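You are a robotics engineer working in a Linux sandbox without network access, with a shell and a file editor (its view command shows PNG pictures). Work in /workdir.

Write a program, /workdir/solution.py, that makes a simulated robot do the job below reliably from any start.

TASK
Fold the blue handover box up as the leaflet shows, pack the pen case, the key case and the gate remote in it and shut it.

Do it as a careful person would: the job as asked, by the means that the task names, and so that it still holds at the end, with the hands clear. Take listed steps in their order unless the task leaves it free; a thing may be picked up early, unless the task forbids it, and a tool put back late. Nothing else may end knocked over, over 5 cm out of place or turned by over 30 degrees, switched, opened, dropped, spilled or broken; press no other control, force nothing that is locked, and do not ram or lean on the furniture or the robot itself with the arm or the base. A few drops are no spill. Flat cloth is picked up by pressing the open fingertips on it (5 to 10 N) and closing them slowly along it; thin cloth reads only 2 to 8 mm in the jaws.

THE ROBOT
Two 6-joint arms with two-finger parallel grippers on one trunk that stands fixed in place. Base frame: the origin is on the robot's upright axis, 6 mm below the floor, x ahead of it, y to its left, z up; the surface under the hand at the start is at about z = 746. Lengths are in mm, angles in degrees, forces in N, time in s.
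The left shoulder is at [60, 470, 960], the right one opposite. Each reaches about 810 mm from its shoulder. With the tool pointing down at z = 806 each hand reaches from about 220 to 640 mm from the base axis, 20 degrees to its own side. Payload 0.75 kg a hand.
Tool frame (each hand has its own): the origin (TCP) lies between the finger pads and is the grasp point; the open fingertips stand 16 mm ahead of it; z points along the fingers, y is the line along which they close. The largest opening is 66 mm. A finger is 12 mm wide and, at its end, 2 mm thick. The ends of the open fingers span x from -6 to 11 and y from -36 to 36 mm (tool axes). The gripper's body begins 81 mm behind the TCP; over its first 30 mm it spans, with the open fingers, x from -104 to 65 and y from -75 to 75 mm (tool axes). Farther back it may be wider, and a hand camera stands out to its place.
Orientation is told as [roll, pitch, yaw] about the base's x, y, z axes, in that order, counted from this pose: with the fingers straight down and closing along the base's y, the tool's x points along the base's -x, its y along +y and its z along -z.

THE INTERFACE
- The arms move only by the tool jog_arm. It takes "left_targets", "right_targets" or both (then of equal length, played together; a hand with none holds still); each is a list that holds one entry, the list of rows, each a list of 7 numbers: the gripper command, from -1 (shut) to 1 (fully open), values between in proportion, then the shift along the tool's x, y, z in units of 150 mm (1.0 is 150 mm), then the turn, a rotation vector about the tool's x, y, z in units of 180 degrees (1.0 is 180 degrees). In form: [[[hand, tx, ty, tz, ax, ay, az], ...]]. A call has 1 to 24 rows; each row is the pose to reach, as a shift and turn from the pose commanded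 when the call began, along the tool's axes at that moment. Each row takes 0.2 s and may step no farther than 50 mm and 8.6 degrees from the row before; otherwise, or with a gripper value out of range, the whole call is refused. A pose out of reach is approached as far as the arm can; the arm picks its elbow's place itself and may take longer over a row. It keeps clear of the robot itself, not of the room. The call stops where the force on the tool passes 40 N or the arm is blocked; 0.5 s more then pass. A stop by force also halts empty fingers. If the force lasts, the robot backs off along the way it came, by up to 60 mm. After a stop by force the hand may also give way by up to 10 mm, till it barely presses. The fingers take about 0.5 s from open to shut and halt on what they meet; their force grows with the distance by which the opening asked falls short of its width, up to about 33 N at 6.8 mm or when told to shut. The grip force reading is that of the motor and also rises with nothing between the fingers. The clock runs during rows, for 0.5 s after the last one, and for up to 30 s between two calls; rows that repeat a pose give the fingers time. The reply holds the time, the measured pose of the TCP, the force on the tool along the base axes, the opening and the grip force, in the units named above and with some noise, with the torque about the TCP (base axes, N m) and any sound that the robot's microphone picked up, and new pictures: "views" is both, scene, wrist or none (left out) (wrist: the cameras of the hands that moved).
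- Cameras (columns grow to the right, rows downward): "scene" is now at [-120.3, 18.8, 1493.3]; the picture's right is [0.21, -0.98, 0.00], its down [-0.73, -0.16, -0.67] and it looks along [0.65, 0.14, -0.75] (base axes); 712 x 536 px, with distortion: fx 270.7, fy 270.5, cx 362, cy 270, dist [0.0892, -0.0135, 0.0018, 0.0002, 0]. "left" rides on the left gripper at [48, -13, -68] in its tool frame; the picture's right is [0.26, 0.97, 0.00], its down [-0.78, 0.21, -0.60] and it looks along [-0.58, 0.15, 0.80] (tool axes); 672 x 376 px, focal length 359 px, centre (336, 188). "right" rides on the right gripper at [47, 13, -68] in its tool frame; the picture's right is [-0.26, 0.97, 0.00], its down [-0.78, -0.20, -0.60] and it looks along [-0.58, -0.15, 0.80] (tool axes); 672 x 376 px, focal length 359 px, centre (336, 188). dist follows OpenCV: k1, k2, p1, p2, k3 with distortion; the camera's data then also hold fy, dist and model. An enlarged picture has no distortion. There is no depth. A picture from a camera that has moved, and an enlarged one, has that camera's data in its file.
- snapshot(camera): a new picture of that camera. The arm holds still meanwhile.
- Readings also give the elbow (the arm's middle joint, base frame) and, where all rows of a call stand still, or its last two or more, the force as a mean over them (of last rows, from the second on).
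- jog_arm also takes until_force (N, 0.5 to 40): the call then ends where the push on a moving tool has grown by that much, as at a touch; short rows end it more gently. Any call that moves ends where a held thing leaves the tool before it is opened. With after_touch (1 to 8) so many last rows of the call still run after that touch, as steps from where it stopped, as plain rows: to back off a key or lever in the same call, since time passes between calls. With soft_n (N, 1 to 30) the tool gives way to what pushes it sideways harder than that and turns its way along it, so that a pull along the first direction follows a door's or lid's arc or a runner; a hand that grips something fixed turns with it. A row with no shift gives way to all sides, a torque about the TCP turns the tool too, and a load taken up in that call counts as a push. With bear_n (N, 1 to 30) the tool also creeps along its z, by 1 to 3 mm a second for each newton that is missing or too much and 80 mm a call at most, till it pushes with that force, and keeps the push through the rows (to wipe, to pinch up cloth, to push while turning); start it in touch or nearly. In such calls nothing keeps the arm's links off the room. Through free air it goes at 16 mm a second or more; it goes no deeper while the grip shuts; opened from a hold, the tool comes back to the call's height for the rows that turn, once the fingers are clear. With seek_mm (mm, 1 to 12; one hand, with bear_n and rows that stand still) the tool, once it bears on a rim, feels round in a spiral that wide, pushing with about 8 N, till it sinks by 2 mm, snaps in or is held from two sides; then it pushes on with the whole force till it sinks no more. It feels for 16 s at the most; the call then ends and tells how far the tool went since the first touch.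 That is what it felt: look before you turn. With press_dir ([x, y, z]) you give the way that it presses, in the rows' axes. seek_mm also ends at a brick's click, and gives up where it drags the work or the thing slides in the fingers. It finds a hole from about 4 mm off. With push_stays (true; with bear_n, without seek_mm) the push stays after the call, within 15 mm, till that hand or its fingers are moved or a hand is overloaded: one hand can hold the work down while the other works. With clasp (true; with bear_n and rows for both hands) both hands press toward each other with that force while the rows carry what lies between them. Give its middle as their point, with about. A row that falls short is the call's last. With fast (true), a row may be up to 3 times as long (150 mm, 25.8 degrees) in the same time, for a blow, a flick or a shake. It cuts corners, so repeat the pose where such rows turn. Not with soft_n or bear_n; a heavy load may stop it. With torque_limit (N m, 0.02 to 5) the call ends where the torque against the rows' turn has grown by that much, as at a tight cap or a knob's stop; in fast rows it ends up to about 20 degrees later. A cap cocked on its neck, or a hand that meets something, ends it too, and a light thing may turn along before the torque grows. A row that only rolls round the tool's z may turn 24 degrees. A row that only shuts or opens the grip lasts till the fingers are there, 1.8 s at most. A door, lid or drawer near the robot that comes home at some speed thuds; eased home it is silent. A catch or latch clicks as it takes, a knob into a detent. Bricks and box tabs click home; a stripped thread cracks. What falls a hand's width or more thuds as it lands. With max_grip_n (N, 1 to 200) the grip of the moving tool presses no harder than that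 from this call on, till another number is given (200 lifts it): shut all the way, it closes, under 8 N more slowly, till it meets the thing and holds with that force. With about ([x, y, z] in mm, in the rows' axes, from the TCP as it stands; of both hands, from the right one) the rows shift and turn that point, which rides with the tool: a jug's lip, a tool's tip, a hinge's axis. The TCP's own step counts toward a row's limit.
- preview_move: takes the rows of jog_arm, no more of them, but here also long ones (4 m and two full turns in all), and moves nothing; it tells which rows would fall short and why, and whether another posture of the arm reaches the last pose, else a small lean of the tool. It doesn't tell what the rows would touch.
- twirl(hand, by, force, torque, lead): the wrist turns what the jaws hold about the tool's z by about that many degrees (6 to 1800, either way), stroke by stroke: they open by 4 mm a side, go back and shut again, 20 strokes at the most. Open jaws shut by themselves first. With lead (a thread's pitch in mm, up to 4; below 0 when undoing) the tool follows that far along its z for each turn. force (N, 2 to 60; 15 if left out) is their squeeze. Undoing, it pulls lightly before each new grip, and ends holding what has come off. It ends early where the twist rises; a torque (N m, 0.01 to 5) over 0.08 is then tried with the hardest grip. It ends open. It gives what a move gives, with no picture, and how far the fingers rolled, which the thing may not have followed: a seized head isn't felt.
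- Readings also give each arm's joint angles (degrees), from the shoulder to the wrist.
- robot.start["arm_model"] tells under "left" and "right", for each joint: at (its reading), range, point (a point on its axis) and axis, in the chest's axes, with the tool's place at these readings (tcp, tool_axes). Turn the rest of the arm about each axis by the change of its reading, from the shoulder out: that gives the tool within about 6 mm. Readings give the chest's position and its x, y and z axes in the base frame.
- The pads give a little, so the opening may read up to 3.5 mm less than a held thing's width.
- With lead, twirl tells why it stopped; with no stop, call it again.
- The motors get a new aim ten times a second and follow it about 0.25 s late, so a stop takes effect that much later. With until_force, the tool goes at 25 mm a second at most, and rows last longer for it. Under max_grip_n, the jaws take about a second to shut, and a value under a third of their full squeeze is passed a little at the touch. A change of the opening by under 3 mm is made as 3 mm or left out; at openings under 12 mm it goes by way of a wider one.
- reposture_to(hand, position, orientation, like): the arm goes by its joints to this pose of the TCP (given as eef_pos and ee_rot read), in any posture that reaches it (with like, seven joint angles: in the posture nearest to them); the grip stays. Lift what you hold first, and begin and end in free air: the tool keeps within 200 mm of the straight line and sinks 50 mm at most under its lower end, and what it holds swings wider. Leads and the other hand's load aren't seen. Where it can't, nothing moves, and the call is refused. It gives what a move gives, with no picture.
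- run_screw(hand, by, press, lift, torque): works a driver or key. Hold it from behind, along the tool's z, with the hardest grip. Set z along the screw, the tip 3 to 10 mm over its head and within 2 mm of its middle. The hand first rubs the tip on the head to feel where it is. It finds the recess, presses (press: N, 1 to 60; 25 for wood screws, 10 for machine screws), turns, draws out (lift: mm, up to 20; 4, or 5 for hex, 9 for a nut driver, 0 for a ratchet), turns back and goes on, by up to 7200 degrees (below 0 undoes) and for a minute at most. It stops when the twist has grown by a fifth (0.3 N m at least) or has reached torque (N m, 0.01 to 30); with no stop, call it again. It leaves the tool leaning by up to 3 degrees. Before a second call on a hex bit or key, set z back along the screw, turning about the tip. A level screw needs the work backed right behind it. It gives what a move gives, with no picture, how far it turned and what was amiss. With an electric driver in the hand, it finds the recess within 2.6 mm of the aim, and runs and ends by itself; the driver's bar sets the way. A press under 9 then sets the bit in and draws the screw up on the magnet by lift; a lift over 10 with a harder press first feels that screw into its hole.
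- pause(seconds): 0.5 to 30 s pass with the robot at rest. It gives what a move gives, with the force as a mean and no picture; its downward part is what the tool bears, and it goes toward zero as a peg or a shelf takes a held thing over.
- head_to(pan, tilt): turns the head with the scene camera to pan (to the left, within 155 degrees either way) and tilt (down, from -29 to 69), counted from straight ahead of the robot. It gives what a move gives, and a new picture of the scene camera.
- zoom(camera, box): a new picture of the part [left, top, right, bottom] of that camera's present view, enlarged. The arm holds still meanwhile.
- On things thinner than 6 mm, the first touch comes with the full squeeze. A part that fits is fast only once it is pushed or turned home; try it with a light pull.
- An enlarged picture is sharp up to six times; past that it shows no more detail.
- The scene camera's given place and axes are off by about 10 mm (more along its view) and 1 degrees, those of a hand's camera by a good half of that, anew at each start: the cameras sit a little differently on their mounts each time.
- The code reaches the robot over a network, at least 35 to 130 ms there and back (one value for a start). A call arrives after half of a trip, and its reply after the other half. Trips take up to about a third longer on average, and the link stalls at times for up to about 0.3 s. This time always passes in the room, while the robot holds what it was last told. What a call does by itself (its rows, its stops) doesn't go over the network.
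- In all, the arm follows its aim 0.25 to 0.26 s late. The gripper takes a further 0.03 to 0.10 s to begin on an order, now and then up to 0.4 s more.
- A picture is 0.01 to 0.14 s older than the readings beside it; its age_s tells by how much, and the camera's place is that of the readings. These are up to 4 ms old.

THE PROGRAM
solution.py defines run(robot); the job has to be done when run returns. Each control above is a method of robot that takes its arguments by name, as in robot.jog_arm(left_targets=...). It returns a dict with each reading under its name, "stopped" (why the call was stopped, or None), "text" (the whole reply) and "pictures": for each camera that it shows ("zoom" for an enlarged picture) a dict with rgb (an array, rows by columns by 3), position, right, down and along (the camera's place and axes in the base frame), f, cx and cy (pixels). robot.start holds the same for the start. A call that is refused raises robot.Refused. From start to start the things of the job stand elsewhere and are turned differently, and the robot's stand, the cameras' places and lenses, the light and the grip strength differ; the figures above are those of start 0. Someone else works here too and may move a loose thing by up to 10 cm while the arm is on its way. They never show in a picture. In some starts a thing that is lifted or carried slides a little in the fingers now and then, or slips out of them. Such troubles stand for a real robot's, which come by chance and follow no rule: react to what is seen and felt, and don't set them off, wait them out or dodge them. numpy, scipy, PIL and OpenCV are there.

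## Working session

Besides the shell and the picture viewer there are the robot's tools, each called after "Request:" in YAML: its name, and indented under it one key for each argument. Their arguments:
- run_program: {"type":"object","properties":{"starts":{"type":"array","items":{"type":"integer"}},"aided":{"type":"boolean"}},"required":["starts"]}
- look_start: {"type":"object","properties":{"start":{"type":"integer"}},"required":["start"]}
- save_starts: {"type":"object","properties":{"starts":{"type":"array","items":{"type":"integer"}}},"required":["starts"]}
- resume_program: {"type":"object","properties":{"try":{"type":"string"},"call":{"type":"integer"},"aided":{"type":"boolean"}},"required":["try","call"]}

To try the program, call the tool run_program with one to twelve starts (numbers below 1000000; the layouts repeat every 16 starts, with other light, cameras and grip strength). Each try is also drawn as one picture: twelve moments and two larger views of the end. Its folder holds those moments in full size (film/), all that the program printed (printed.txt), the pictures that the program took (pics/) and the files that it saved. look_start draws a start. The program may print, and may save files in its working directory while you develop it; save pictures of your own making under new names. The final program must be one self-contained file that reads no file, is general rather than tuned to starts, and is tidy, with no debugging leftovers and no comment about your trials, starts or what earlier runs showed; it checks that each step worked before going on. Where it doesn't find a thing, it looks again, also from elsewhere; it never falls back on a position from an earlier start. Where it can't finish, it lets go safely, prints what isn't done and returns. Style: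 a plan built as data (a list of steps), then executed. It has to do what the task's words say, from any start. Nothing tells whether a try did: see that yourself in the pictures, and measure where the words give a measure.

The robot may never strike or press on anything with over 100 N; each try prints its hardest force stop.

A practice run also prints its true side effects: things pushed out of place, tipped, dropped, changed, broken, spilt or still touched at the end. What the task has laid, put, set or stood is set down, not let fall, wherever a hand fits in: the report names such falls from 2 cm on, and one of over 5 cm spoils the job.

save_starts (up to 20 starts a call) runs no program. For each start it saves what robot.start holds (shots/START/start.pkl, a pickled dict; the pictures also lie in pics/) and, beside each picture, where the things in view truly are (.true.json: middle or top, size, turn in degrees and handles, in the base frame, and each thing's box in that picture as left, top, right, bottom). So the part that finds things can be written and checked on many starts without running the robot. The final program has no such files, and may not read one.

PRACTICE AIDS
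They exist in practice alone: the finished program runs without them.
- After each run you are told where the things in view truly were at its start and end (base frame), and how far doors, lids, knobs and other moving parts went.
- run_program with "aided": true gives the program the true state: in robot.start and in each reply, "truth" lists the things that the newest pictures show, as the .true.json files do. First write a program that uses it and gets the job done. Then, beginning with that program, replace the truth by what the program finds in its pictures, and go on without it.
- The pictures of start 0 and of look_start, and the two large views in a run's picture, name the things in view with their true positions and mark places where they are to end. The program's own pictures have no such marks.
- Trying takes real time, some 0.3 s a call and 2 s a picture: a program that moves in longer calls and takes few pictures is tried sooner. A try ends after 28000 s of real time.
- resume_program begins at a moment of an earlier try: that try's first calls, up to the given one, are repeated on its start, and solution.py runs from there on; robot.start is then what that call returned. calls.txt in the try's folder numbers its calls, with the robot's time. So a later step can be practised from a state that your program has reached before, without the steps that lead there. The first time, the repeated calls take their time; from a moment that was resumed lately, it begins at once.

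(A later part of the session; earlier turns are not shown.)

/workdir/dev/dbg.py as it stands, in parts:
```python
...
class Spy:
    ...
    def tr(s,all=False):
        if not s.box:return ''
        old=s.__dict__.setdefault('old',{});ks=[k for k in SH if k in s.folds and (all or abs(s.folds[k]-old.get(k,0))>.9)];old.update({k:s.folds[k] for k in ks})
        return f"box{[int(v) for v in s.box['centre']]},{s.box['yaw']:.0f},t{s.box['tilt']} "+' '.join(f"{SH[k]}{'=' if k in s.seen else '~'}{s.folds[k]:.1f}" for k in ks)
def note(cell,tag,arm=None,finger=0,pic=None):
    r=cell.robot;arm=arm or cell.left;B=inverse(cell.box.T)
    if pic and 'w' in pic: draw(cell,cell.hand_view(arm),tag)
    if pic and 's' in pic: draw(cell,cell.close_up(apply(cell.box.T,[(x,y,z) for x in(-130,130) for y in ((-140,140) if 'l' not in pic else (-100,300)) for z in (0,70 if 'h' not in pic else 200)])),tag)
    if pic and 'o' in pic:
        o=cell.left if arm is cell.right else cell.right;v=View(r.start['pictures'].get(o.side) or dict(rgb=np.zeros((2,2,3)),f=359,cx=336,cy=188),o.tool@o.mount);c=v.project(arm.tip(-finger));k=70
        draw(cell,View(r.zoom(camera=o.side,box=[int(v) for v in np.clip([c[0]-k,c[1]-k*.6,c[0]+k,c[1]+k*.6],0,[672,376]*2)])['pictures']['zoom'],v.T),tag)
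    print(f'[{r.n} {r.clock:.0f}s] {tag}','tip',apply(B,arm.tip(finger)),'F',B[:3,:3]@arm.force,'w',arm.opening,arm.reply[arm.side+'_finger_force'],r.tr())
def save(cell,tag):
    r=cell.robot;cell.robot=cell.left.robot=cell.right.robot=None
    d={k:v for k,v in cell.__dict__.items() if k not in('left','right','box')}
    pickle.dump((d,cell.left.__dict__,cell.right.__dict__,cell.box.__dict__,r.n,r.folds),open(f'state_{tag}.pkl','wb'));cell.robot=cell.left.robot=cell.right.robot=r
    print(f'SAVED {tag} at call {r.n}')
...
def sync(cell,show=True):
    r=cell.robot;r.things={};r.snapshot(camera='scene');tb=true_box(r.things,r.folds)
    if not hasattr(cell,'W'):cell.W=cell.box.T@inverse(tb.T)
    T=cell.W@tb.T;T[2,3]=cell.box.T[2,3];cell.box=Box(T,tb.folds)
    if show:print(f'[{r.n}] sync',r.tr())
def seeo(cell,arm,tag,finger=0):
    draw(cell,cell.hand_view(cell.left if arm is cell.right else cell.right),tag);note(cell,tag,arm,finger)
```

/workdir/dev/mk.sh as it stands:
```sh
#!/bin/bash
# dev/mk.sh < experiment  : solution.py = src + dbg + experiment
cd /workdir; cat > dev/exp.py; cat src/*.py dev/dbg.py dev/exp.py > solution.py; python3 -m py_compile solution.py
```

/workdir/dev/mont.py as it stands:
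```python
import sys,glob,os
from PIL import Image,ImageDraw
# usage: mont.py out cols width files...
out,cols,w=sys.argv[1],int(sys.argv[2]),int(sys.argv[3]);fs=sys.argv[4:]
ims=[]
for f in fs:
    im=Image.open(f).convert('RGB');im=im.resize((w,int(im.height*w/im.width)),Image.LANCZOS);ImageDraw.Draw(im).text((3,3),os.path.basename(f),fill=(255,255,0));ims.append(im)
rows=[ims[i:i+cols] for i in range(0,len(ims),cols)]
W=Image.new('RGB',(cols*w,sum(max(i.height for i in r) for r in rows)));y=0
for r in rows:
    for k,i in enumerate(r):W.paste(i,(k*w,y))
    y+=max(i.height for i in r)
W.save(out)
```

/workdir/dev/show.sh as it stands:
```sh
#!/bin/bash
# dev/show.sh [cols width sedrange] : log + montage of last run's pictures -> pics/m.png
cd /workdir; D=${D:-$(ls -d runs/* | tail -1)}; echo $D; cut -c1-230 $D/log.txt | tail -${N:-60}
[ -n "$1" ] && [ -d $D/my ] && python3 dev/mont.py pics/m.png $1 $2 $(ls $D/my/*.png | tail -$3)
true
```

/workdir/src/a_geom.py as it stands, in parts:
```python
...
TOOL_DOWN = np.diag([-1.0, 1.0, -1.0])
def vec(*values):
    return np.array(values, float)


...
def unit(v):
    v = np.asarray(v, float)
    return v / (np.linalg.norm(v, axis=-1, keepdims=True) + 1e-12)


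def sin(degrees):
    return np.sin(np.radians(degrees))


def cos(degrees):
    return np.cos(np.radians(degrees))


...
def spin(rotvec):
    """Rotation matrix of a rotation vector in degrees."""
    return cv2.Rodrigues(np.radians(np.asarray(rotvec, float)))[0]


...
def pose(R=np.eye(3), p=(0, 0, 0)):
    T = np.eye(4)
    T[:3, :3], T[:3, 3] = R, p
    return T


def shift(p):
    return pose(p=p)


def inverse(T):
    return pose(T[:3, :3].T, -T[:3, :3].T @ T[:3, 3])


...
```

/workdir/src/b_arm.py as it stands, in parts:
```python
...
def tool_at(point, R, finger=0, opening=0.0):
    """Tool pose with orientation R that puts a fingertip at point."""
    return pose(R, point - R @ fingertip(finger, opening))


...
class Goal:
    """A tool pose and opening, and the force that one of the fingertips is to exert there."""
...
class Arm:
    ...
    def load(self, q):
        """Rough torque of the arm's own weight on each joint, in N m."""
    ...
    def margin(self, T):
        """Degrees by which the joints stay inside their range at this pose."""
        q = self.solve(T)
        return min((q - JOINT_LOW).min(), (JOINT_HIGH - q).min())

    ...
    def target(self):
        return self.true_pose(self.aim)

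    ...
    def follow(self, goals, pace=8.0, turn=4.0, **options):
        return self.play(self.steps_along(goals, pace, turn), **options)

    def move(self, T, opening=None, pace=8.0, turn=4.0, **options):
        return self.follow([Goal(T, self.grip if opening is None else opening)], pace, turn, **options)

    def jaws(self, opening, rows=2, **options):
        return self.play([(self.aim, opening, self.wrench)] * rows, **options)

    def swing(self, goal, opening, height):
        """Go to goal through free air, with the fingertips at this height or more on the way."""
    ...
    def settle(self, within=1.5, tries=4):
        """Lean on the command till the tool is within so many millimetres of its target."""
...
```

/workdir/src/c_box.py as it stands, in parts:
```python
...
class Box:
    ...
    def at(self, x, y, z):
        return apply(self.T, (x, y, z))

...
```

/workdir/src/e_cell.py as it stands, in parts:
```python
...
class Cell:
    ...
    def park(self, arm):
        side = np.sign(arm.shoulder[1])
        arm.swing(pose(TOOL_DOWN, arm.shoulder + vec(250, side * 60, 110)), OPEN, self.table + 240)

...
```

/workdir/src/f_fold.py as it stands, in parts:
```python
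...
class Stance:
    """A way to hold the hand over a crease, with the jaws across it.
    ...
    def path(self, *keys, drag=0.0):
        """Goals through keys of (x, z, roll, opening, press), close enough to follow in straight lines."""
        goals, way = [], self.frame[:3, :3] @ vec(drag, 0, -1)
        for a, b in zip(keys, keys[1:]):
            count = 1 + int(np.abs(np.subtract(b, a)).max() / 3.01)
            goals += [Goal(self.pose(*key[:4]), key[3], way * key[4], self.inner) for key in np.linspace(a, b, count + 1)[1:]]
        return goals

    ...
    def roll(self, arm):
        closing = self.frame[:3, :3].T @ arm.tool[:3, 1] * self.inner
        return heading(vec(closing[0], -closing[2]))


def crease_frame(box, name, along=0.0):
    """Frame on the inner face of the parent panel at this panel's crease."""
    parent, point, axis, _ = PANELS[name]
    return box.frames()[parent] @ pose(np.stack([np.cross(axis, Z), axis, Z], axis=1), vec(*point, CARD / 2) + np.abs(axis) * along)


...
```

```bash
cd /workdir && bash dev/show.sh 3 480 6
```

```text
runs/047_start0
[424] sync box[424, 119, 748],-10,t0 F=49.6
[424 1090s] dragged tip [-2.8 95.7  3.1] F [ 0.4  7.7 17. ] w 0.0 26.1 box[424, 119, 748],-10,t0 
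[425 1092s] anchor tip [-2.9 95.6  3.1] F [ 7.   2.8 27.8] w 0.0 25.8 box[424, 119, 748],-10,t0 
SAVED g at call 425
[-12.6 -12.6 -12.6 -12.6  -3.7  -3.9   1.9   2.2]
[433 1107s] k[  4.  60. -35.  42.] tip [  -0.6 -104.    44. ] F [-1.6 -6.6  2.2] w 42.2 0.4 box[424, 119, 748],-10,t0 F=62.0 I=89.5
[434 1109s] k[ 19.  60. -35.  42.] tip [ -0.3 -91.7  42.2] F [-1.2 -9.4  2.8] w 42.2 1.1 box[424, 119, 748],-10,t0 L=77.4 R=77.4 LF=87.7 F=76.0 I=85.7
[436 1111s] k[ 33.  60. -35.  42.] tip [ -0.2 -79.2  43.3] F [ -5.  -18.6   7.6] w 42.9 3.2 box[424, 119, 748],-10,t0 L=78.6 R=78.6 LF=105.7 RF=105.6 F=93.2 I=79.5
[440 1114s] settled tip [  0.9 -80.4  37.5] F [-0.9 -1.3 -1.5] w 42.2 1.1 box[424, 119, 748],-10,t0 LF=100.4 RF=98.7 F=91.9 I=80.6
SAVED h at call 440
[442 1116s] k[ 31.  40. -20.  34.] tip [  4.4 -79.6  44.3] F [ -7.3 -17.9  14. ] w 36.3 5.2 box[424, 119, 748],-10,t0 L=79.9 LF=97.3 RF~93.7 T=11.5 I=85.9
[444 1118s] k[20. 26. -8. 21.] tip [  4.4 -79.1  46. ] F [ -6.1 -13.3  16.6] w 28.7 26.0 box[424, 119, 748],-10,t0 L=81.4 R=81.0 LF=90.6 F=90.5 T=6.7 I=107.2
[446 1120s] k[10. 16.  0. 12.] tip [  4.5 -78.6  45.9] F [ -7.4 -14.4  18.6] w 25.1 26.4 box[424, 119, 748],-10,t0 L=82.6 R=82.5 T=14.2 I=109.8
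[447 1122s] clamp tip [  4.8 -78.3  46. ] F [ -9.  -15.8  20.6] w 19.8 31.1 box[424, 119, 748],-10,t0 L=83.8 R=83.8 T=17.0 I=115.6
SAVED f at call 447
[450 1131s] open tip [  6.3 -83.6  46.8] F [-1.1 -7.   1. ] w 24.8 0.8 box[425, 120, 748],-9,t0 L=86.2 R=86.2 LF=89.4 F=88.2 T=14.0 I=119.1
box[425, 120, 748],-9,t0 L=86.2 R=86.2 LF=89.4 RF~93.7 LB=76.2 RB=80.1 F=88.2 T=14.0 I=119.1 B=-0.0 lid=0.0 flap~0.0 LW=0.1 RW~0.4
```

View /workdir/pics/m.png

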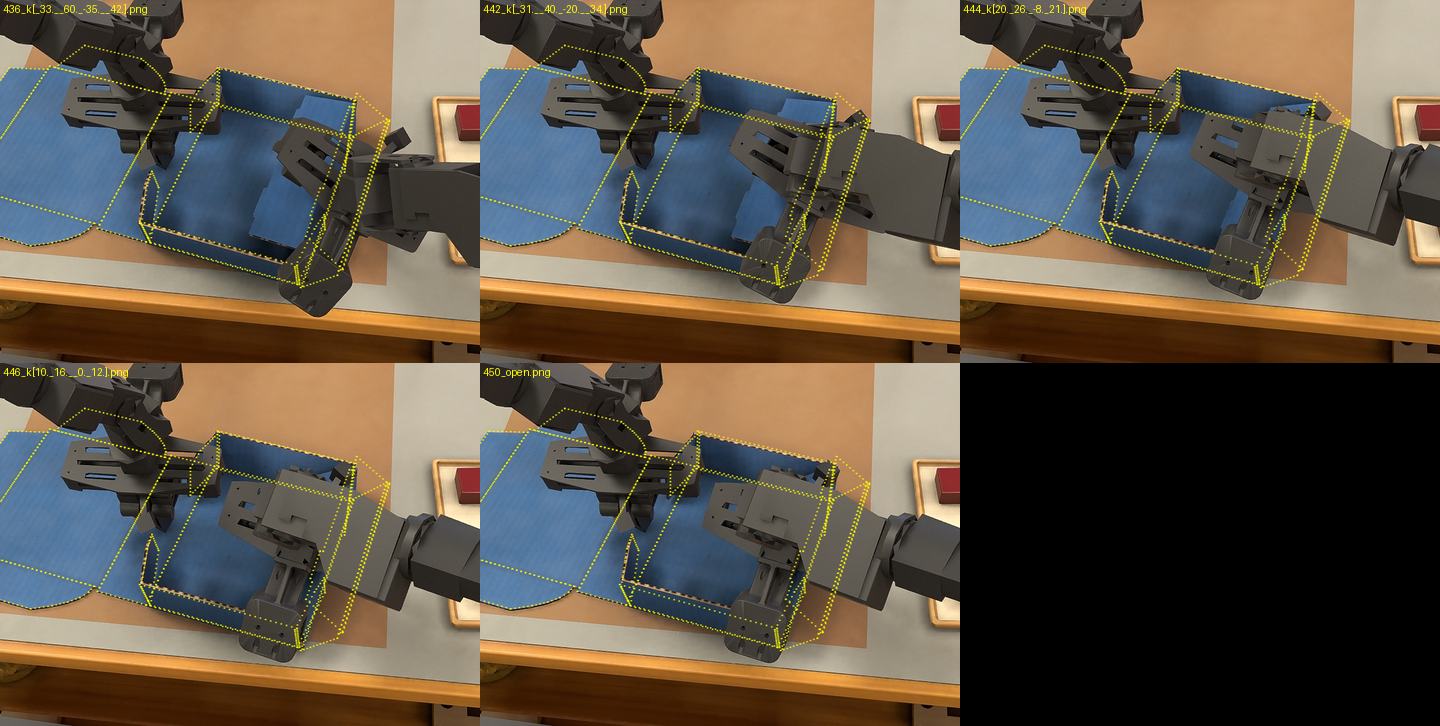

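```bash
cd /workdir && bash dev/mk.sh <<'E'
@experiment
def run(robot):
  cell=load(robot,'047_start0/state_h.pkl');a,b=cell.left,cell.right;robot.tr()
  arm=b
  def key(B,r,rho=42):
    P=vec(1,56)+rho*vec(cos(B),-sin(B))+1.5*vec(sin(B),cos(B));return (*P,r,(P[0]+1.5)/cos(r),0)
  K=[(33,60,-35,42,0),key(-10,-30),key(15,-22),key(35,-15),key(55,-8),key(75,-3),key(85,0)]
  st=Stance(crease_frame(cell.box,'front',0),-30,-1)
  for i,(k0,k1) in enumerate(zip(K,K[1:])):
    G=[Goal(g.T,g.opening,st.frame[:3,0]*(3,2,0,0,0,0)[i]-Z*(2,14,14,10,4,0)[i],st.inner) for g in st.path(k0,k1)]
    arm.follow(G);note(cell,f'k{np.round(k1[:4])} {st.roll(arm):.0f}',arm,st.inner)
  arm.jaws(0,4);note(cell,'clamp',arm,st.inner);save(cell,'f')
  arm.reply=robot.pause(seconds=8);note(cell,'clamp',arm,st.inner)
  arm.jaws(25,4);note(cell,'open',arm,1)
  arm.follow(st.path((11,15,0,25,0),(11,70,-10,25,0),(-20,100,-30,40,0)));note(cell,'out',arm,1,'w');cell.park(b);note(cell,'out',arm,1,'s');seeo(cell,arm,'l');print(robot.tr(1));save(cell,'i')
E
```

```text
(no output)
```

Request:
resume_program:
  try: "047_start0"
  call: 440
  aided: true

```text
start 0: the program ran to its end; ended at 1155 s after 17 calls; force stops 0; side effects: keybox back is still touched; picture: runs/048_start0/film.png
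truly, at the start (base frame, mm): blue handover box middle [463.0, 194.0, 748.0], turned -6.0 degrees; pen case middle [538.0, -149.0, 761.0], turned -81.0 degrees; blue handover box inside top [464.0, 196.0, 749.0], turned -6.0 degrees; key case middle [408.0, -139.0, 761.0], turned -78.0 degrees; gate remote middle [477.0, -176.0, 760.0], turned -90.0 degrees; blue handover box left front ear middle [333.0, 103.0, 748.0], turned to -0.0 degrees (shut 90.0, open 0.0); blue handover box left side middle [344.0, 207.0, 748.0], turned to 0.0 degrees (shut 90.0, open 0.0); handover goods tray middle [475.0, -156.0, 751.0], turned -83.0 degrees; blue handover box front wall middle [452.0, 90.0, 748.0], turned to -0.0 degrees (shut 90.0, open 0.0); blue handover box wall top middle [449.0, 61.0, 748.0], turned to -0.0 degrees (shut 90.0, open 0.0); blue handover box left back ear middle [356.0, 311.0, 748.0], turned to 0.0 degrees (shut 90.0, open 0.0); blue handover box inner wall middle [446.0, 33.0, 748.0], turned to -0.0 degrees (shut 90.0, open 0.0); blue handover box back wall middle [475.0, 298.0, 748.0], turned to -0.0 degrees (shut 90.0, open 0.0); blue handover box right front ear middle [571.0, 77.0, 748.0], turned to -0.0 degrees (shut 90.0, open 0.0); blue handover box right side middle [582.0, 181.0, 748.0], turned to 0.0 degrees (shut 90.0, open 0.0); blue handover box left lid wing middle [377.0, 412.0, 748.0], turned to 0.0 degrees (shut 90.0, open 0.0)
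truly, at the end (base frame, mm): blue handover box middle [418.0, 115.0, 748.0], turned -12.0 degrees; pen case middle [538.0, -149.0, 761.0], turned -81.0 degrees; blue handover box inside top [419.0, 116.0, 749.0], turned -12.0 degrees; key case middle [408.0, -139.0, 761.0], turned -78.0 degrees; gate remote middle [477.0, -176.0, 760.0], turned -90.0 degrees; blue handover box back wall middle [439.0, 217.0, 748.0], turned to -0.0 degrees (shut 90.0, open 0.0); blue handover box left back ear middle [368.0, 209.0, 776.0], turned to 76.2 degrees (shut 90.0, open 0.0); blue handover box right back ear middle [501.0, 180.0, 776.0], turned to 80.1 degrees (shut 90.0, open 0.0); blue handover box lid middle [459.0, 315.0, 748.0], turned to 0.0 degrees (shut 90.0, open 0.0); blue handover box left side middle [324.0, 134.0, 774.0], turned to 85.0 degrees (shut 90.0, open 0.0); blue handover box right side middle [512.0, 95.0, 774.0], turned to 85.0 degrees (shut 90.0, open 0.0); blue handover box left lid wing middle [353.0, 340.0, 748.0], turned to 0.1 degrees (shut 90.0, open 0.0); blue handover box right lid wing middle [567.0, 296.0, 748.0], turned to 0.3 degrees (shut 90.0, open 0.0); blue handover box inner wall middle [401.0, 32.0, 801.0], turned to 85.1 degrees (shut 90.0, open 0.0); blue handover box left front ear middle [336.0, 51.0, 776.0], turned to 84.0 degrees (shut 90.0, open 0.0); blue handover box front wall middle [399.0, 23.0, 769.0], turned to 54.8 degrees (shut 90.0, open 0.0)
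truly, parts that move: blue handover box left front ear turns from 90 (shut) to 0 (open) degrees: -0 at the start, -0 to 105.7 on the way, 84 at the end; blue handover box left side turns from 90 (shut) to 0 (open) degrees: 0 at the start, 0 to 87.8 on the way, 85 at the end; blue handover box front wall turns from 90 (shut) to 0 (open) degrees: -0 at the start, -0 to 93.2 on the way, 54.8 at the end; blue handover box wall top turns from 90 (shut) to 0 (open) degrees: -0 at the start, -0 to 58.6 on the way, 29.2 at the end; blue handover box left back ear turns from 90 (shut) to 0 (open) degrees: 0 at the start, 0 to 76.3 on the way, 76.2 at the end; blue handover box inner wall turns from 90 (shut) to 0 (open) degrees: -0 at the start, -0 to 123.7 on the way, 85.1 at the end; blue handover box back wall turns from 90 (shut) to 0 (open) degrees: -0 at the start, -0 to 2.8 on the way, -0 at the end; blue handover box right front ear turns from 90 (shut) to 0 (open) degrees: -0 at the start, -0 to -0 on the way, -0 at the end
```

```bash
cd /workdir && bash dev/show.sh 3 480 6
```

```text
runs/048_start0
[441 1116s] k[ 42.  65. -30.  50.] -30 tip [  6.2 -38.6  70.4] F [-2.2 -8.6  2.1] w 51.2 1.0 box[424, 119, 752],-10,t3 LF=88.3 F=85.0 I=82.3 B=2.8
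[442 1118s] k[ 42.  47. -22.  47.] -23 tip [  6.1 -38.   56.3] F [-0.5 -3.1 14.3] w 48.5 7.6 box[424, 119, 748],-10,t0 L=79.9 R=79.9 LF=93.1 F=87.6 T=7.5 I=92.5 B=0.0
[443 1120s] k[ 36.  33. -15.  39.] -16 tip [  5.5 -48.7  33.5] F [-0.7 -2.7 10.6] w 38.0 2.6 box[424, 119, 748],-10,t0 L=84.0 R=84.0 LF=89.5 F=89.4 T=21.4 I=113.7
[444 1121s] k[26. 22. -8. 28.] -9 tip [  5.1 -52.5  29.3] F [-0.   0.6  9.4] w 29.0 4.0 box[424, 119, 748],-10,t0 L=85.1 R=85.1 T=28.0 I=116.2
[445 1123s] k[13. 16. -3. 15.] -4 tip [  4.  -62.1  25.4] F [-1.6 -3.9  3.9] w 17.8 15.8 box[424, 119, 748],-10,t0 L=86.5 R=86.5 T=38.7 I=122.5
[446 1124s] k[ 6. 14.  0.  8.] -1 tip [  3.9 -68.5  24. ] F [ -4.1 -10.3   1.5] w 10.9 16.6 box[424, 119, 748],-10,t0 F=90.5 T=49.9 I=123.7
[447 1126s] clamp tip [  3.9 -71.2  23.6] F [-3.  -8.9  2.3] w 8.2 24.5 box[424, 119, 748],-10,t0 L=87.6 R=87.6 T=57.1 I=122.0
SAVED f at call 447
[448 1134s] clamp tip [  3.9 -71.2  23.5] F [-3.1 -9.5  1.9] w 8.2 24.1 box[424, 119, 748],-10,t0 T=58.6 I=120.8
[449 1136s] open tip [  4.4 -88.   23.4] F [-2.9 -8.4  1.8] w 25.4 0.5 box[424, 119, 748],-10,t0 T=46.4 I=118.6
[452 1143s] out tip [  12.7 -138.9   86.3] F [ 2.   6.6 -2.1] w 40.3 0.0 box[418, 115, 748],-12,t0 L=85.1 R=85.1 LF=84.2 F=55.1 T=29.2 I=85.2
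[455 1152s] out tip [  -6.6 -614.8  298.3] F [ 4.3 -0.6  2.1] w 64.0 0.0 box[418, 115, 748],-12,t0 
[456 1152s] l tip [  -1.  -646.3  298.4] F [ 4.3 -0.6  2.1] w 64.0 0.0 box[418, 115, 748],-12,t0 
box[418, 115, 748],-12,t0 L=85.0 R=85.0 LF=84.1 RF~98.7 LB=76.2 RB=80.1 F=54.8 T~29.2 I=85.2 B=-0.0 lid=0.0 flap~0.0 LW=0.1 RW=0.3
SAVED i at call 456
```

```bash
cd /workdir
bash dev/mk.sh <<'E'
@experiment
def run(robot):
  cell=load(robot,'048_start0/state_f.pkl');a,b=cell.left,cell.right;robot.tr()
  for f in(10,20,28):
    b.follow([Goal(b.target,0,-Z*f)]*4);note(cell,f'down{f}',b,-1)
  b.follow([Goal(b.tool,0,-Z*10)]*3)
  a.follow([Goal(a.target,0),Goal(shift(Z*40)@a.target,0)])
  spot=cell.box.at(60,-73.5,57)
  R=cell.box.T[:3,:3]@spin(X*-25)@spin(Z*-90)@TOOL_DOWN
  print(a.margin(tool_at(spot,R)))
  a.swing(tool_at(spot+Z*10,R),0,cell.table+110);a.settle(1.5);note(cell,'above',a,0,'s');save(cell,'j')
  T=tool_at(spot,R);a.move(T,pace=3)
  for f in(8,16,24,30):
    a.follow([Goal(T,0,-Z*f)]*6);note(cell,f'press{f}',a)
  a.reply=robot.pause(seconds=5);note(cell,'held',a,0,'s')
  a.follow([Goal(a.target,0),Goal(shift(Z*40)@a.target,0)]);cell.park(a)
  b.jaws(25,4);note(cell,'open',b,1)
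  b.move(shift(Z*60)@b.target);cell.park(b);note(cell,'out',b,1,'s');print(robot.tr(1));save(cell,'i')
E
```

```text
(no output)
```

Request:
resume_program:
  try: "048_start0"
  call: 447
  aided: true

```text
start 0: the program ran to its end; ended at 1171 s after 21 calls; force stops 0; side effects: keybox front is still touched; keybox inner is still touched; picture: runs/049_start0/film.png
truly, at the start (base frame, mm): blue handover box middle [463.0, 194.0, 748.0], turned -6.0 degrees; pen case middle [538.0, -149.0, 761.0], turned -81.0 degrees; blue handover box inside top [464.0, 196.0, 749.0], turned -6.0 degrees; key case middle [408.0, -139.0, 761.0], turned -78.0 degrees; gate remote middle [477.0, -176.0, 760.0], turned -90.0 degrees; blue handover box left front ear middle [333.0, 103.0, 748.0], turned to -0.0 degrees (shut 90.0, open 0.0); blue handover box left side middle [344.0, 207.0, 748.0], turned to 0.0 degrees (shut 90.0, open 0.0); handover goods tray middle [475.0, -156.0, 751.0], turned -83.0 degrees; blue handover box front wall middle [452.0, 90.0, 748.0], turned to -0.0 degrees (shut 90.0, open 0.0); blue handover box wall top middle [449.0, 61.0, 748.0], turned to -0.0 degrees (shut 90.0, open 0.0); blue handover box left back ear middle [356.0, 311.0, 748.0], turned to 0.0 degrees (shut 90.0, open 0.0); blue handover box inner wall middle [446.0, 33.0, 748.0], turned to -0.0 degrees (shut 90.0, open 0.0); blue handover box back wall middle [475.0, 298.0, 748.0], turned to -0.0 degrees (shut 90.0, open 0.0); blue handover box right front ear middle [571.0, 77.0, 748.0], turned to -0.0 degrees (shut 90.0, open 0.0); blue handover box right side middle [582.0, 181.0, 748.0], turned to 0.0 degrees (shut 90.0, open 0.0); blue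 handover box left lid wing middle [377.0, 412.0, 748.0], turned to 0.0 degrees (shut 90.0, open 0.0)
truly, at the end (base frame, mm): blue handover box middle [430.0, 103.0, 801.0], turned -10.0 degrees; pen case middle [538.0, -149.0, 761.0], turned -81.0 degrees; blue handover box inside top [430.0, 105.0, 802.0], turned -10.0 degrees; key case middle [408.0, -139.0, 761.0], turned -78.0 degrees; blue handover box inner wall middle [420.0, 46.0, 846.0], turned to 114.4 degrees (shut 90.0, open 0.0); blue handover box front wall middle [417.0, 31.0, 841.0], turned to 89.1 degrees (shut 90.0, open 0.0); blue handover box wall top middle [418.0, 37.0, 868.0], turned to 41.0 degrees (shut 90.0, open 0.0); blue handover box left side middle [337.0, 124.0, 826.0], turned to 87.5 degrees (shut 90.0, open 0.0); blue handover box right side middle [524.0, 91.0, 826.0], turned to 87.5 degrees (shut 90.0, open 0.0); blue handover box left back ear middle [379.0, 199.0, 812.0], turned to 76.2 degrees (shut 90.0, open 0.0); blue handover box right back ear middle [511.0, 174.0, 813.0], turned to 80.1 degrees (shut 90.0, open 0.0); blue handover box back wall middle [448.0, 204.0, 782.0], turned to 0.7 degrees (shut 90.0, open 0.0); handover goods tray middle [475.0, -156.0, 751.0], turned -83.0 degrees; blue handover box lid middle [466.0, 301.0, 766.0], turned to 0.8 degrees (shut 90.0, open 0.0); blue handover box left lid wing middle [359.0, 323.0, 766.0], turned to 0.1 degrees (shut 90.0, open 0.0); blue handover box right lid wing middle [574.0, 285.0, 766.0], turned to 0.3 degrees (shut 90.0, open 0.0)
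truly, parts that move: blue handover box left front ear turns from 90 (shut) to 0 (open) degrees: -0 at the start, -0 to -0 on the way, -0 at the end; blue handover box left side turns from 90 (shut) to 0 (open) degrees: 0 at the start, 0 to 88 on the way, 87.5 at the end; blue handover box front wall turns from 90 (shut) to 0 (open) degrees: -0 at the start, -0 to 91.9 on the way, 89.1 at the end; blue handover box wall top turns from 90 (shut) to 0 (open) degrees: -0 at the start, -0 to 61.3 on the way, 41 at the end; blue handover box left back ear turns from 90 (shut) to 0 (open) degrees: 0 at the start, 0 to 76.2 on the way, 76.2 at the end; blue handover box inner wall turns from 90 (shut) to 0 (open) degrees: -0 at the start, -0 to 123.7 on the way, 114.4 at the end; blue handover box back wall turns from 90 (shut) to 0 (open) degrees: -0 at the start, -1.2 to 2.8 on the way, 0.7 at the end; blue handover box right front ear turns from 90 (shut) to 0 (open) degrees: -0 at the start, -0 to -0 on the way, -0 at the end
```

```bash
cd /workdir && bash dev/show.sh 3 480 6
```

```text
runs/049_start0
[448 1127s] down10 tip [  3.7 -71.3  23.3] F [-1.6 -2.6 13.8] w 8.2 23.8 box[424, 119, 748],-10,t0 T=58.7 I=120.7
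[449 1128s] down20 tip [  3.7 -71.1  22.6] F [ 2.2  7.8 24.9] w 8.2 24.3 box[424, 119, 748],-10,t0 
[450 1130s] down28 tip [  3.1 -71.1  18.4] F [ 5.2  3.2 27.9] w 8.6 25.4 box[424, 119, 748],-10,t0 T=60.1 I=119.4
16.888370392819652
[455 1141s] above tip [ 61.1 -73.2  66.6] F [1.3 0.4 2.4] w 0.0 26.1 box[423, 118, 750],-11,t1 B=-1.2
SAVED j at call 455
[457 1144s] press8 tip [ 60.5 -72.6  54.2] F [-1.9  0.2 10.4] w 0.0 26.0 box[423, 118, 750],-11,t1 
[458 1146s] press16 tip [ 60.5 -72.4  54.2] F [ 0.5 -2.1 17.3] w 0.0 25.7 box[423, 118, 750],-11,t1 
[459 1148s] press24 tip [ 60.6 -71.9  54.2] F [-1.4 -2.7 26.9] w 0.0 26.4 box[423, 118, 749],-11,t1 
[460 1150s] press30 tip [ 60.6 -71.4  54.3] F [ 5.  -7.1 31.7] w 0.0 26.4 box[423, 118, 749],-11,t0 
[462 1155s] held tip [ 60.7 -71.4  54.2] F [ 3.  -6.  32.1] w 0.0 26.1 box[423, 118, 749],-11,t0 T=61.2 I=118.4
[466 1167s] open tip [ -0.7 -92.4  12.4] F [1.7 2.9 0.9] w 25.4 0.8 box[422, 107, 748],-12,t0 F=89.3 T=43.5 I=115.1 B=-0.0
ile "solution.py", line 1035, in run
    b.move(shift(Z*60)@b.target);cell.park(b);note(cell,'out',b,1,'s');print(robot.tr(1));save(cell,'i')
                                 ~~~~~~~~~^^^
  File "solution.py", line 696, in park
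    arm.swing(pose(TOOL_DOWN, arm.shoulder + vec(250, side * 60, 110)), OPEN, self.table + 240)
    ~~~~~~~~~^^^^^^^^^^^^^^^^^^^^^^^^^^^^^^^^^^^^^^^^^^^^^^^^^^^^^^^^^^^^^^^^^^^^^^^^^^^^^^^^^^
  File "solution.py", line 361, in swing
    steps = self.steps_along([Goal(start, self.grip)], 25, 6)
  File "solution.py", line 284, in steps_along
    raise Trouble(f"the {self.side} arm cannot reach its next pose")
<run_path>.Trouble: the right arm cannot reach its next pose
```

View /workdir/pics/m.png

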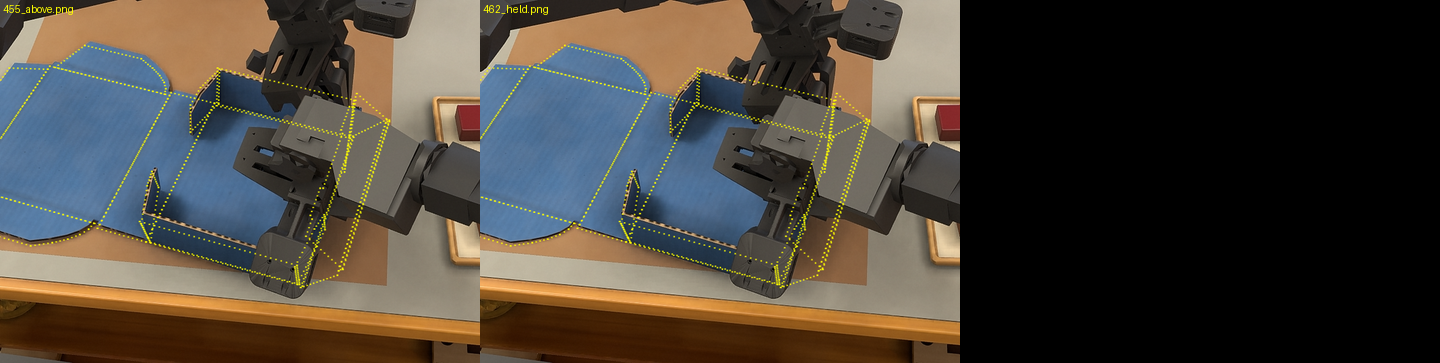

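```bash
cd /workdir
bash dev/mk.sh <<'E'
def pick(arm,frame,K,pitches,inners=(1,-1)):
  S=[Stance(frame,p,i) for p in pitches for i in inners]
  M=[min(arm.margin(s.pose(*k[:4])) for k in K) for s in S];print(np.array(M))
  return S[int(np.argmax(np.minimum(M,12)))]
def outer(xo,zo,r,w):return (xo+w*cos(r),zo-w*sin(r),r,w,0)
@experiment
def run(robot):
  cell=load(robot,'042_start0/state_ears.pkl');a,b=cell.left,cell.right;sync(cell)
  name=('side',-1);S=cell.box.folds[name]
  def on(h,w):return (-h*cos(S)+w/2*sin(S),h*sin(S)+w/2*cos(S),S-90,w,0)
  st=pick(a,crease_frame(cell.box,name,-10),[on(75,36),on(22,36)],(-20,))
  a.swing(st.pose(*on(70,36)[:4]),36,cell.table+100);a.settle(2)
  a.follow(st.path(on(70,36),on(22,36)));a.jaws(0,4,max_grip_n=200);note(cell,'grip',a)
  hold=inverse(cell.box.T)@a.target;goal=pose(spin(Z*-4),(420,170,cell.box.T[2,3]))
  a.move(shift(Z*2)@goal@hold,pace=10);a.settle(2);sync(cell);note(cell,'carried',a);save(cell,'k')
  low=a.target
  def arc(F,r=85):return outer(-r*cos(F),max(6,r*sin(F)),-45,66)
  K=[outer(-122,6,-45,66),arc(0,92),arc(12,88),arc(30),arc(50),arc(70)]
  sb=pick(b,crease_frame(cell.box,'front',-55),K,(0,10,-10,20))
  b.swing(sb.pose(*K[0][:4]),66,cell.table+100);b.settle(2)
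  a.move(shift(Z*30)@low,pace=5);note(cell,'lifted',a,0,'s')
  b.follow(sb.path(*K[:2]));note(cell,'under',b,-sb.inner,'s')
  b.follow(sb.path(*K[1:3]))
  a.follow([Goal(low,0,-Z*8)],pace=4);note(cell,'lowered',a,0,'s')
  for k in(2,3,4):
    b.follow(sb.path(*K[k:k+2]));note(cell,f'arc{k}',b,-sb.inner)
  b.reply=robot.pause(seconds=7);note(cell,'held',a,0,'s')
  b.follow(sb.path(arc(70),arc(45),outer(-75,40,-45,66),outer(-120,45,-45,66),outer(-170,80,-45,66)));cell.park(b)
  a.follow([Goal(low,0)]*2);a.jaws(30,3);a.move(a.target@shift(-Z*60));sync(cell);note(cell,'free',a,0,'s');save(cell,'l')
E
```

```text
(no output)
```

Request:
resume_program:
  try: "042_start0"
  call: 285
  aided: true

```text
start 0: the program ran to its end; ended at 810 s after 38 calls; force stops 0; side effects: none; picture: runs/050_start0/film.png
truly, at the start (base frame, mm): blue handover box middle [463.0, 194.0, 748.0], turned -6.0 degrees; pen case middle [538.0, -149.0, 761.0], turned -81.0 degrees; blue handover box inside top [464.0, 196.0, 749.0], turned -6.0 degrees; key case middle [408.0, -139.0, 761.0], turned -78.0 degrees; gate remote middle [477.0, -176.0, 760.0], turned -90.0 degrees; blue handover box left front ear middle [333.0, 103.0, 748.0], turned to -0.0 degrees (shut 90.0, open 0.0); blue handover box left side middle [344.0, 207.0, 748.0], turned to 0.0 degrees (shut 90.0, open 0.0); handover goods tray middle [475.0, -156.0, 751.0], turned -83.0 degrees; blue handover box front wall middle [452.0, 90.0, 748.0], turned to -0.0 degrees (shut 90.0, open 0.0); blue handover box wall top middle [449.0, 61.0, 748.0], turned to -0.0 degrees (shut 90.0, open 0.0); blue handover box left back ear middle [356.0, 311.0, 748.0], turned to 0.0 degrees (shut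 90.0, open 0.0); blue handover box inner wall middle [446.0, 33.0, 748.0], turned to -0.0 degrees (shut 90.0, open 0.0); blue handover box back wall middle [475.0, 298.0, 748.0], turned to -0.0 degrees (shut 90.0, open 0.0); blue handover box right front ear middle [571.0, 77.0, 748.0], turned to -0.0 degrees (shut 90.0, open 0.0); blue handover box right side middle [582.0, 181.0, 748.0], turned to 0.0 degrees (shut 90.0, open 0.0); blue handover box left lid wing middle [377.0, 412.0, 748.0], turned to 0.0 degrees (shut 90.0, open 0.0)
truly, at the end (base frame, mm): blue handover box middle [422.0, 186.0, 748.0], turned -3.0 degrees; gate remote middle [477.0, -176.0, 760.0], turned -90.0 degrees; blue handover box left side middle [323.0, 191.0, 773.0], turned to 78.9 degrees (shut 90.0, open 0.0); blue handover box left back ear middle [355.0, 272.0, 778.0], turned to 77.0 degrees (shut 90.0, open 0.0); blue handover box left front ear middle [347.0, 110.0, 779.0], turned to 81.1 degrees (shut 90.0, open 0.0); blue handover box front wall middle [417.0, 85.0, 762.0], turned to 33.1 degrees (shut 90.0, open 0.0); blue handover box back wall middle [428.0, 290.0, 748.0], turned to -0.0 degrees (shut 90.0, open 0.0); blue handover box wall top middle [415.0, 61.0, 778.0], turned to 1.4 degrees (shut 90.0, open 0.0); blue handover box inner wall middle [414.0, 38.0, 794.0], turned to 1.4 degrees (shut 90.0, open 0.0); blue handover box right back ear middle [499.0, 262.0, 780.0], turned to 81.1 degrees (shut 90.0, open 0.0); blue handover box right front ear middle [490.0, 101.0, 780.0], turned to 80.7 degrees (shut 90.0, open 0.0); blue handover box left lid wing middle [325.0, 399.0, 748.0], turned to 0.1 degrees (shut 90.0, open 0.0); blue handover box right side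 middle [522.0, 180.0, 773.0], turned to 76.0 degrees (shut 90.0, open 0.0); blue handover box lid middle [434.0, 390.0, 748.0], turned to 0.0 degrees (shut 90.0, open 0.0); blue handover box right lid wing middle [543.0, 387.0, 748.0], turned to 0.4 degrees (shut 90.0, open 0.0); blue handover box lid flap middle [439.0, 485.0, 748.0], turned to 0.0 degrees (shut 90.0, open 0.0)
truly, parts that move: blue handover box left front ear turns from 90 (shut) to 0 (open) degrees: -0 at the start, -0 to 82.2 on the way, 81.1 at the end; blue handover box left side turns from 90 (shut) to 0 (open) degrees: 0 at the start, 0 to 79.3 on the way, 78.9 at the end; blue handover box front wall turns from 90 (shut) to 0 (open) degrees: -0 at the start, -0 to 61.7 on the way, 33.1 at the end; blue handover box wall top turns from 90 (shut) to 0 (open) degrees: -0 at the start, -0 to 8.5 on the way, 1.4 at the end; blue handover box left back ear turns from 90 (shut) to 0 (open) degrees: 0 at the start, 0 to 77.1 on the way, 77 at the end; blue handover box inner wall turns from 90 (shut) to 0 (open) degrees: -0 at the start, -0 to 7.4 on the way, 1.4 at the end; blue handover box back wall turns from 90 (shut) to 0 (open) degrees: -0 at the start, -0.5 to -0 on the way, -0 at the end; blue handover box right front ear turns from 90 (shut) to 0 (open) degrees: -0 at the start, -0 to 80.7 on the way, 80.7 at the end
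```

```bash
cd /workdir && bash dev/show.sh 3 480 6
```

```text
runs/050_start0
[286] sync box[432, 268, 748],1,t0 L=78.7 R~76.1 LF~80.7 RF~80.5 LB=77.1 RB=81.1
[2.  1.9]
[292 748s] grip tip [-97.6 -15.6  25.4] F [-1.7  2.4  1.9] w 1.7 32.9 box[433, 269, 748],1,t0 
[294] sync box[424, 185, 749],-3,t0 
[294 750s] carried tip [-98.  -16.   26.8] F [-2.7  3.3  1.4] w 1.7 33.2 box[424, 185, 749],-3,t0 
SAVED k at call 294
[ 12.4  -5.6  20.2  -9.6  -0.1 -10.9  13.3 -11. ]
[302 763s] lifted tip [-98.7 -16.3  56.8] F [-1.4 -0.8 -4.5] w 1.7 33.4 box[423, 183, 766],-4,t8 L=71.1
[304 765s] under tip [ -54.3 -173.1    5.8] F [-3.5 -4.4  2.6] w 66.0 0.0 box[423, 183, 766],-4,t8 
[307 769s] lowered tip [-101.   -14.1   25.7] F [-1.1  2.8 11.8] w 1.7 32.6 box[421, 187, 748],-3,t0 L=79.3 F=11.4 T=5.8 I=4.9
[308 772s] arc2 tip [ -53.1 -157.4   38. ] F [-0.1 -1.6 -4.7] w 66.0 0.0 box[421, 187, 748],-3,t0 F=20.5 T=8.5 I=7.4
[309 774s] arc3 tip [ -52.3 -138.5   61.8] F [-1.1 -2.  -2.9] w 66.0 0.2 box[421, 187, 748],-3,t0 F=40.1
[310 777s] arc4 tip [ -51.2 -112.7   78.1] F [-3.8 -8.1  0.1] w 66.0 0.0 box[421, 187, 748],-3,t0 LF=82.0 F=60.9 T=7.5 I=6.3
[312 784s] held tip [-101.   -14.1   25.7] F [-1.1  2.8 11.8] w 1.7 32.6 box[421, 187, 748],-3,t0 T=6.6
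[321] sync box[422, 186, 748],-3,t0 LF=81.1 F=33.1 T=1.4 I=1.4
[322 807s] free tip [-108.1    4.7   81.3] F [ 2.2 -3.5 -4. ] w 29.7 0.1 box[422, 186, 748],-3,t0 
SAVED l at call 322
```

View /workdir/pics/m.png

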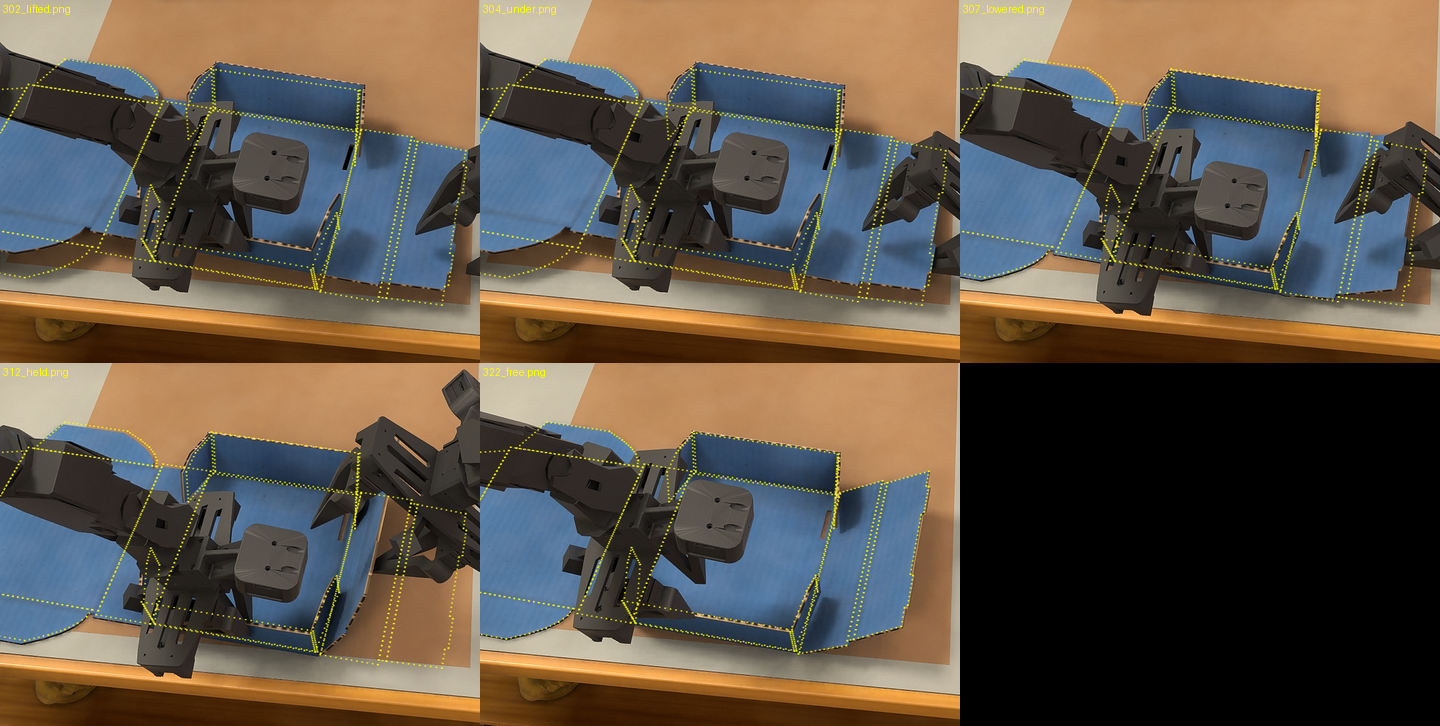

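```bash
cd /workdir && cp dev/exp.py dev/exp_lift.py && bash dev/mk.sh <<'E'
def pick(arm,frame,K,pitches,inners=(1,-1)):
  S=[Stance(frame,p,i) for p in pitches for i in inners]
  M=[min(arm.margin(s.pose(*k[:4])) for k in K) for s in S];print(np.array(M))
  return S[int(np.argmax(np.minimum(M,10)))]
def outer(xo,zo,r,w):return (xo+w*cos(r),zo-w*sin(r),r,w,0)
@experiment
def run(robot):
  cell=load(robot,'050_start0/state_l.pkl');a,b=cell.left,cell.right;robot.tr()
  spot=cell.box.at(10,35,1.5);move=vec(410,80,0)-cell.box.T[:3,3]*(1,1,0)
  R=cell.box.T[:3,:3]@spin(X*-30)@spin(Z*0)@TOOL_DOWN
  print(a.margin(tool_at(spot,R)),a.margin(tool_at(spot+move,R)))
  a.swing(tool_at(spot+Z*8,R),0,cell.table+100);a.settle(2)
  T=tool_at(spot,R)
  a.follow([Goal(T,0),Goal(T,0,-Z*10)],pace=2)
  a.follow([Goal(shift(move)@T,0,-Z*10+2*unit(move))],pace=10);a.settle(3)
  a.follow([Goal(a.target,0,-Z*26-5*cell.box.T[:3,1])]*4);sync(cell);note(cell,'anchor',a);save(cell,'g')
  arm=b
  def key(B,r,rho=40):
    P=vec(5,52)+rho*vec(cos(B),-sin(B))+1.5*vec(sin(B),cos(B));return (*P,r,(P[0]+1.5)/cos(r),0)
  K=[(-100,42,-35,6,0),(-60,48,-35,10,0),(-30,66,-35,30,0),(-1,76,-35,42,0),(17,72,-35,45,0),(32,58,-35,45,0),key(10,-24),key(35,-15),key(55,-8),key(75,-3),key(88,0)]
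  FF=[(2,-2),(4,-1),(5,0),(9,5),(3,12),(0,14),(0,14),(0,10),(0,6),(0,4)]
  st=pick(b,crease_frame(cell.box,'front',0),K,(0,-10,-20,-30))
  arm.swing(st.pose(*K[0][:4]),K[0][3],cell.table+100);arm.settle(1.5)
  for i,(k0,k1) in enumerate(zip(K,K[1:])):
    G=[Goal(g.T,g.opening,st.frame[:3,0]*FF[i][0]-Z*FF[i][1],st.inner) for g in st.path(k0,k1)]
    arm.follow(G);note(cell,f'k{np.round(k1[:4])}',arm,st.inner,'s' if i in(2,4,9) else None)
    if i==2:save(cell,'h')
  arm.jaws(0,4);note(cell,'clamp',arm,1);save(cell,'f')
  arm.reply=robot.pause(seconds=5)
  arm.jaws(25,4);note(cell,'open',arm,1);print(robot.tr(1))
E
```

```text
(no output)
```

Request:
resume_program:
  try: "050_start0"
  call: 322
  aided: true

```text
start 0: the program ran to its end; ended at 866 s after 31 calls; force stops 0; side effects: keybox is still touched; keybox front is still touched; keybox inner is still touched; picture: runs/051_start0/film.png
truly, at the start (base frame, mm): blue handover box middle [463.0, 194.0, 748.0], turned -6.0 degrees; pen case middle [538.0, -149.0, 761.0], turned -81.0 degrees; blue handover box inside top [464.0, 196.0, 749.0], turned -6.0 degrees; key case middle [408.0, -139.0, 761.0], turned -78.0 degrees; gate remote middle [477.0, -176.0, 760.0], turned -90.0 degrees; blue handover box left front ear middle [333.0, 103.0, 748.0], turned to -0.0 degrees (shut 90.0, open 0.0); blue handover box left side middle [344.0, 207.0, 748.0], turned to 0.0 degrees (shut 90.0, open 0.0); handover goods tray middle [475.0, -156.0, 751.0], turned -83.0 degrees; blue handover box front wall middle [452.0, 90.0, 748.0], turned to -0.0 degrees (shut 90.0, open 0.0); blue handover box wall top middle [449.0, 61.0, 748.0], turned to -0.0 degrees (shut 90.0, open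 0.0); blue handover box left back ear middle [356.0, 311.0, 748.0], turned to 0.0 degrees (shut 90.0, open 0.0); blue handover box inner wall middle [446.0, 33.0, 748.0], turned to -0.0 degrees (shut 90.0, open 0.0); blue handover box back wall middle [475.0, 298.0, 748.0], turned to -0.0 degrees (shut 90.0, open 0.0); blue handover box right front ear middle [571.0, 77.0, 748.0], turned to -0.0 degrees (shut 90.0, open 0.0); blue handover box right side middle [582.0, 181.0, 748.0], turned to 0.0 degrees (shut 90.0, open 0.0); blue handover box left lid wing middle [377.0, 412.0, 748.0], turned to 0.0 degrees (shut 90.0, open 0.0)
truly, at the end (base frame, mm): blue handover box middle [413.0, 93.0, 748.0], turned -4.0 degrees; pen case middle [538.0, -149.0, 761.0], turned -81.0 degrees; blue handover box inside top [414.0, 95.0, 749.0], turned -4.0 degrees; key case middle [408.0, -139.0, 761.0], turned -78.0 degrees; blue handover box wall top middle [408.0, 12.0, 796.0], turned to 142.0 degrees (shut 90.0, open 0.0); blue handover box inner wall middle [409.0, 29.0, 774.0], turned to 5.8 degrees (shut 90.0, open 0.0); blue handover box front wall middle [408.0, 12.0, 774.0], turned to 85.2 degrees (shut 90.0, open 0.0); blue handover box back wall middle [420.0, 197.0, 748.0], turned to 0.0 degrees (shut 90.0, open 0.0); blue handover box right back ear middle [496.0, 168.0, 782.0], turned to 80.8 degrees (shut 90.0, open 0.0); blue handover box right side middle [517.0, 86.0, 772.0], turned to 67.2 degrees (shut 90.0, open 0.0); blue handover box left front ear middle [313.0, 52.0, 774.0], turned to 166.3 degrees (shut 90.0, open 0.0); blue handover box right front ear middle [508.0, 39.0, 774.0], turned to 166.4 degrees (shut 90.0, open 0.0); blue handover box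 left back ear middle [341.0, 180.0, 782.0], turned to 77.0 degrees (shut 90.0, open 0.0); blue handover box left side middle [310.0, 100.0, 772.0], turned to 67.1 degrees (shut 90.0, open 0.0); blue handover box lid middle [427.0, 297.0, 748.0], turned to -0.1 degrees (shut 90.0, open 0.0); blue handover box right lid wing middle [536.0, 293.0, 748.0], turned to 0.4 degrees (shut 90.0, open 0.0)
truly, parts that move: blue handover box left front ear turns from 90 (shut) to 0 (open) degrees: -0 at the start, -0 to 172 on the way, 166.3 at the end; blue handover box left side turns from 90 (shut) to 0 (open) degrees: 0 at the start, 0 to 79.3 on the way, 67.1 at the end; blue handover box front wall turns from 90 (shut) to 0 (open) degrees: -0 at the start, -0 to 105.9 on the way, 85.2 at the end; blue handover box wall top turns from 90 (shut) to 0 (open) degrees: -0 at the start, -0 to 146.4 on the way, 142 at the end; blue handover box left back ear turns from 90 (shut) to 0 (open) degrees: 0 at the start, 0 to 77.1 on the way, 77 at the end; blue handover box inner wall turns from 90 (shut) to 0 (open) degrees: -0 at the start, -0 to 11.6 on the way, 5.8 at the end; blue handover box back wall turns from 90 (shut) to 0 (open) degrees: -0 at the start, -0.5 to -0 on the way, 0 at the end; blue handover box right front ear turns from 90 (shut) to 0 (open) degrees: -0 at the start, -0 to 172 on the way, 166.4 at the end
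```

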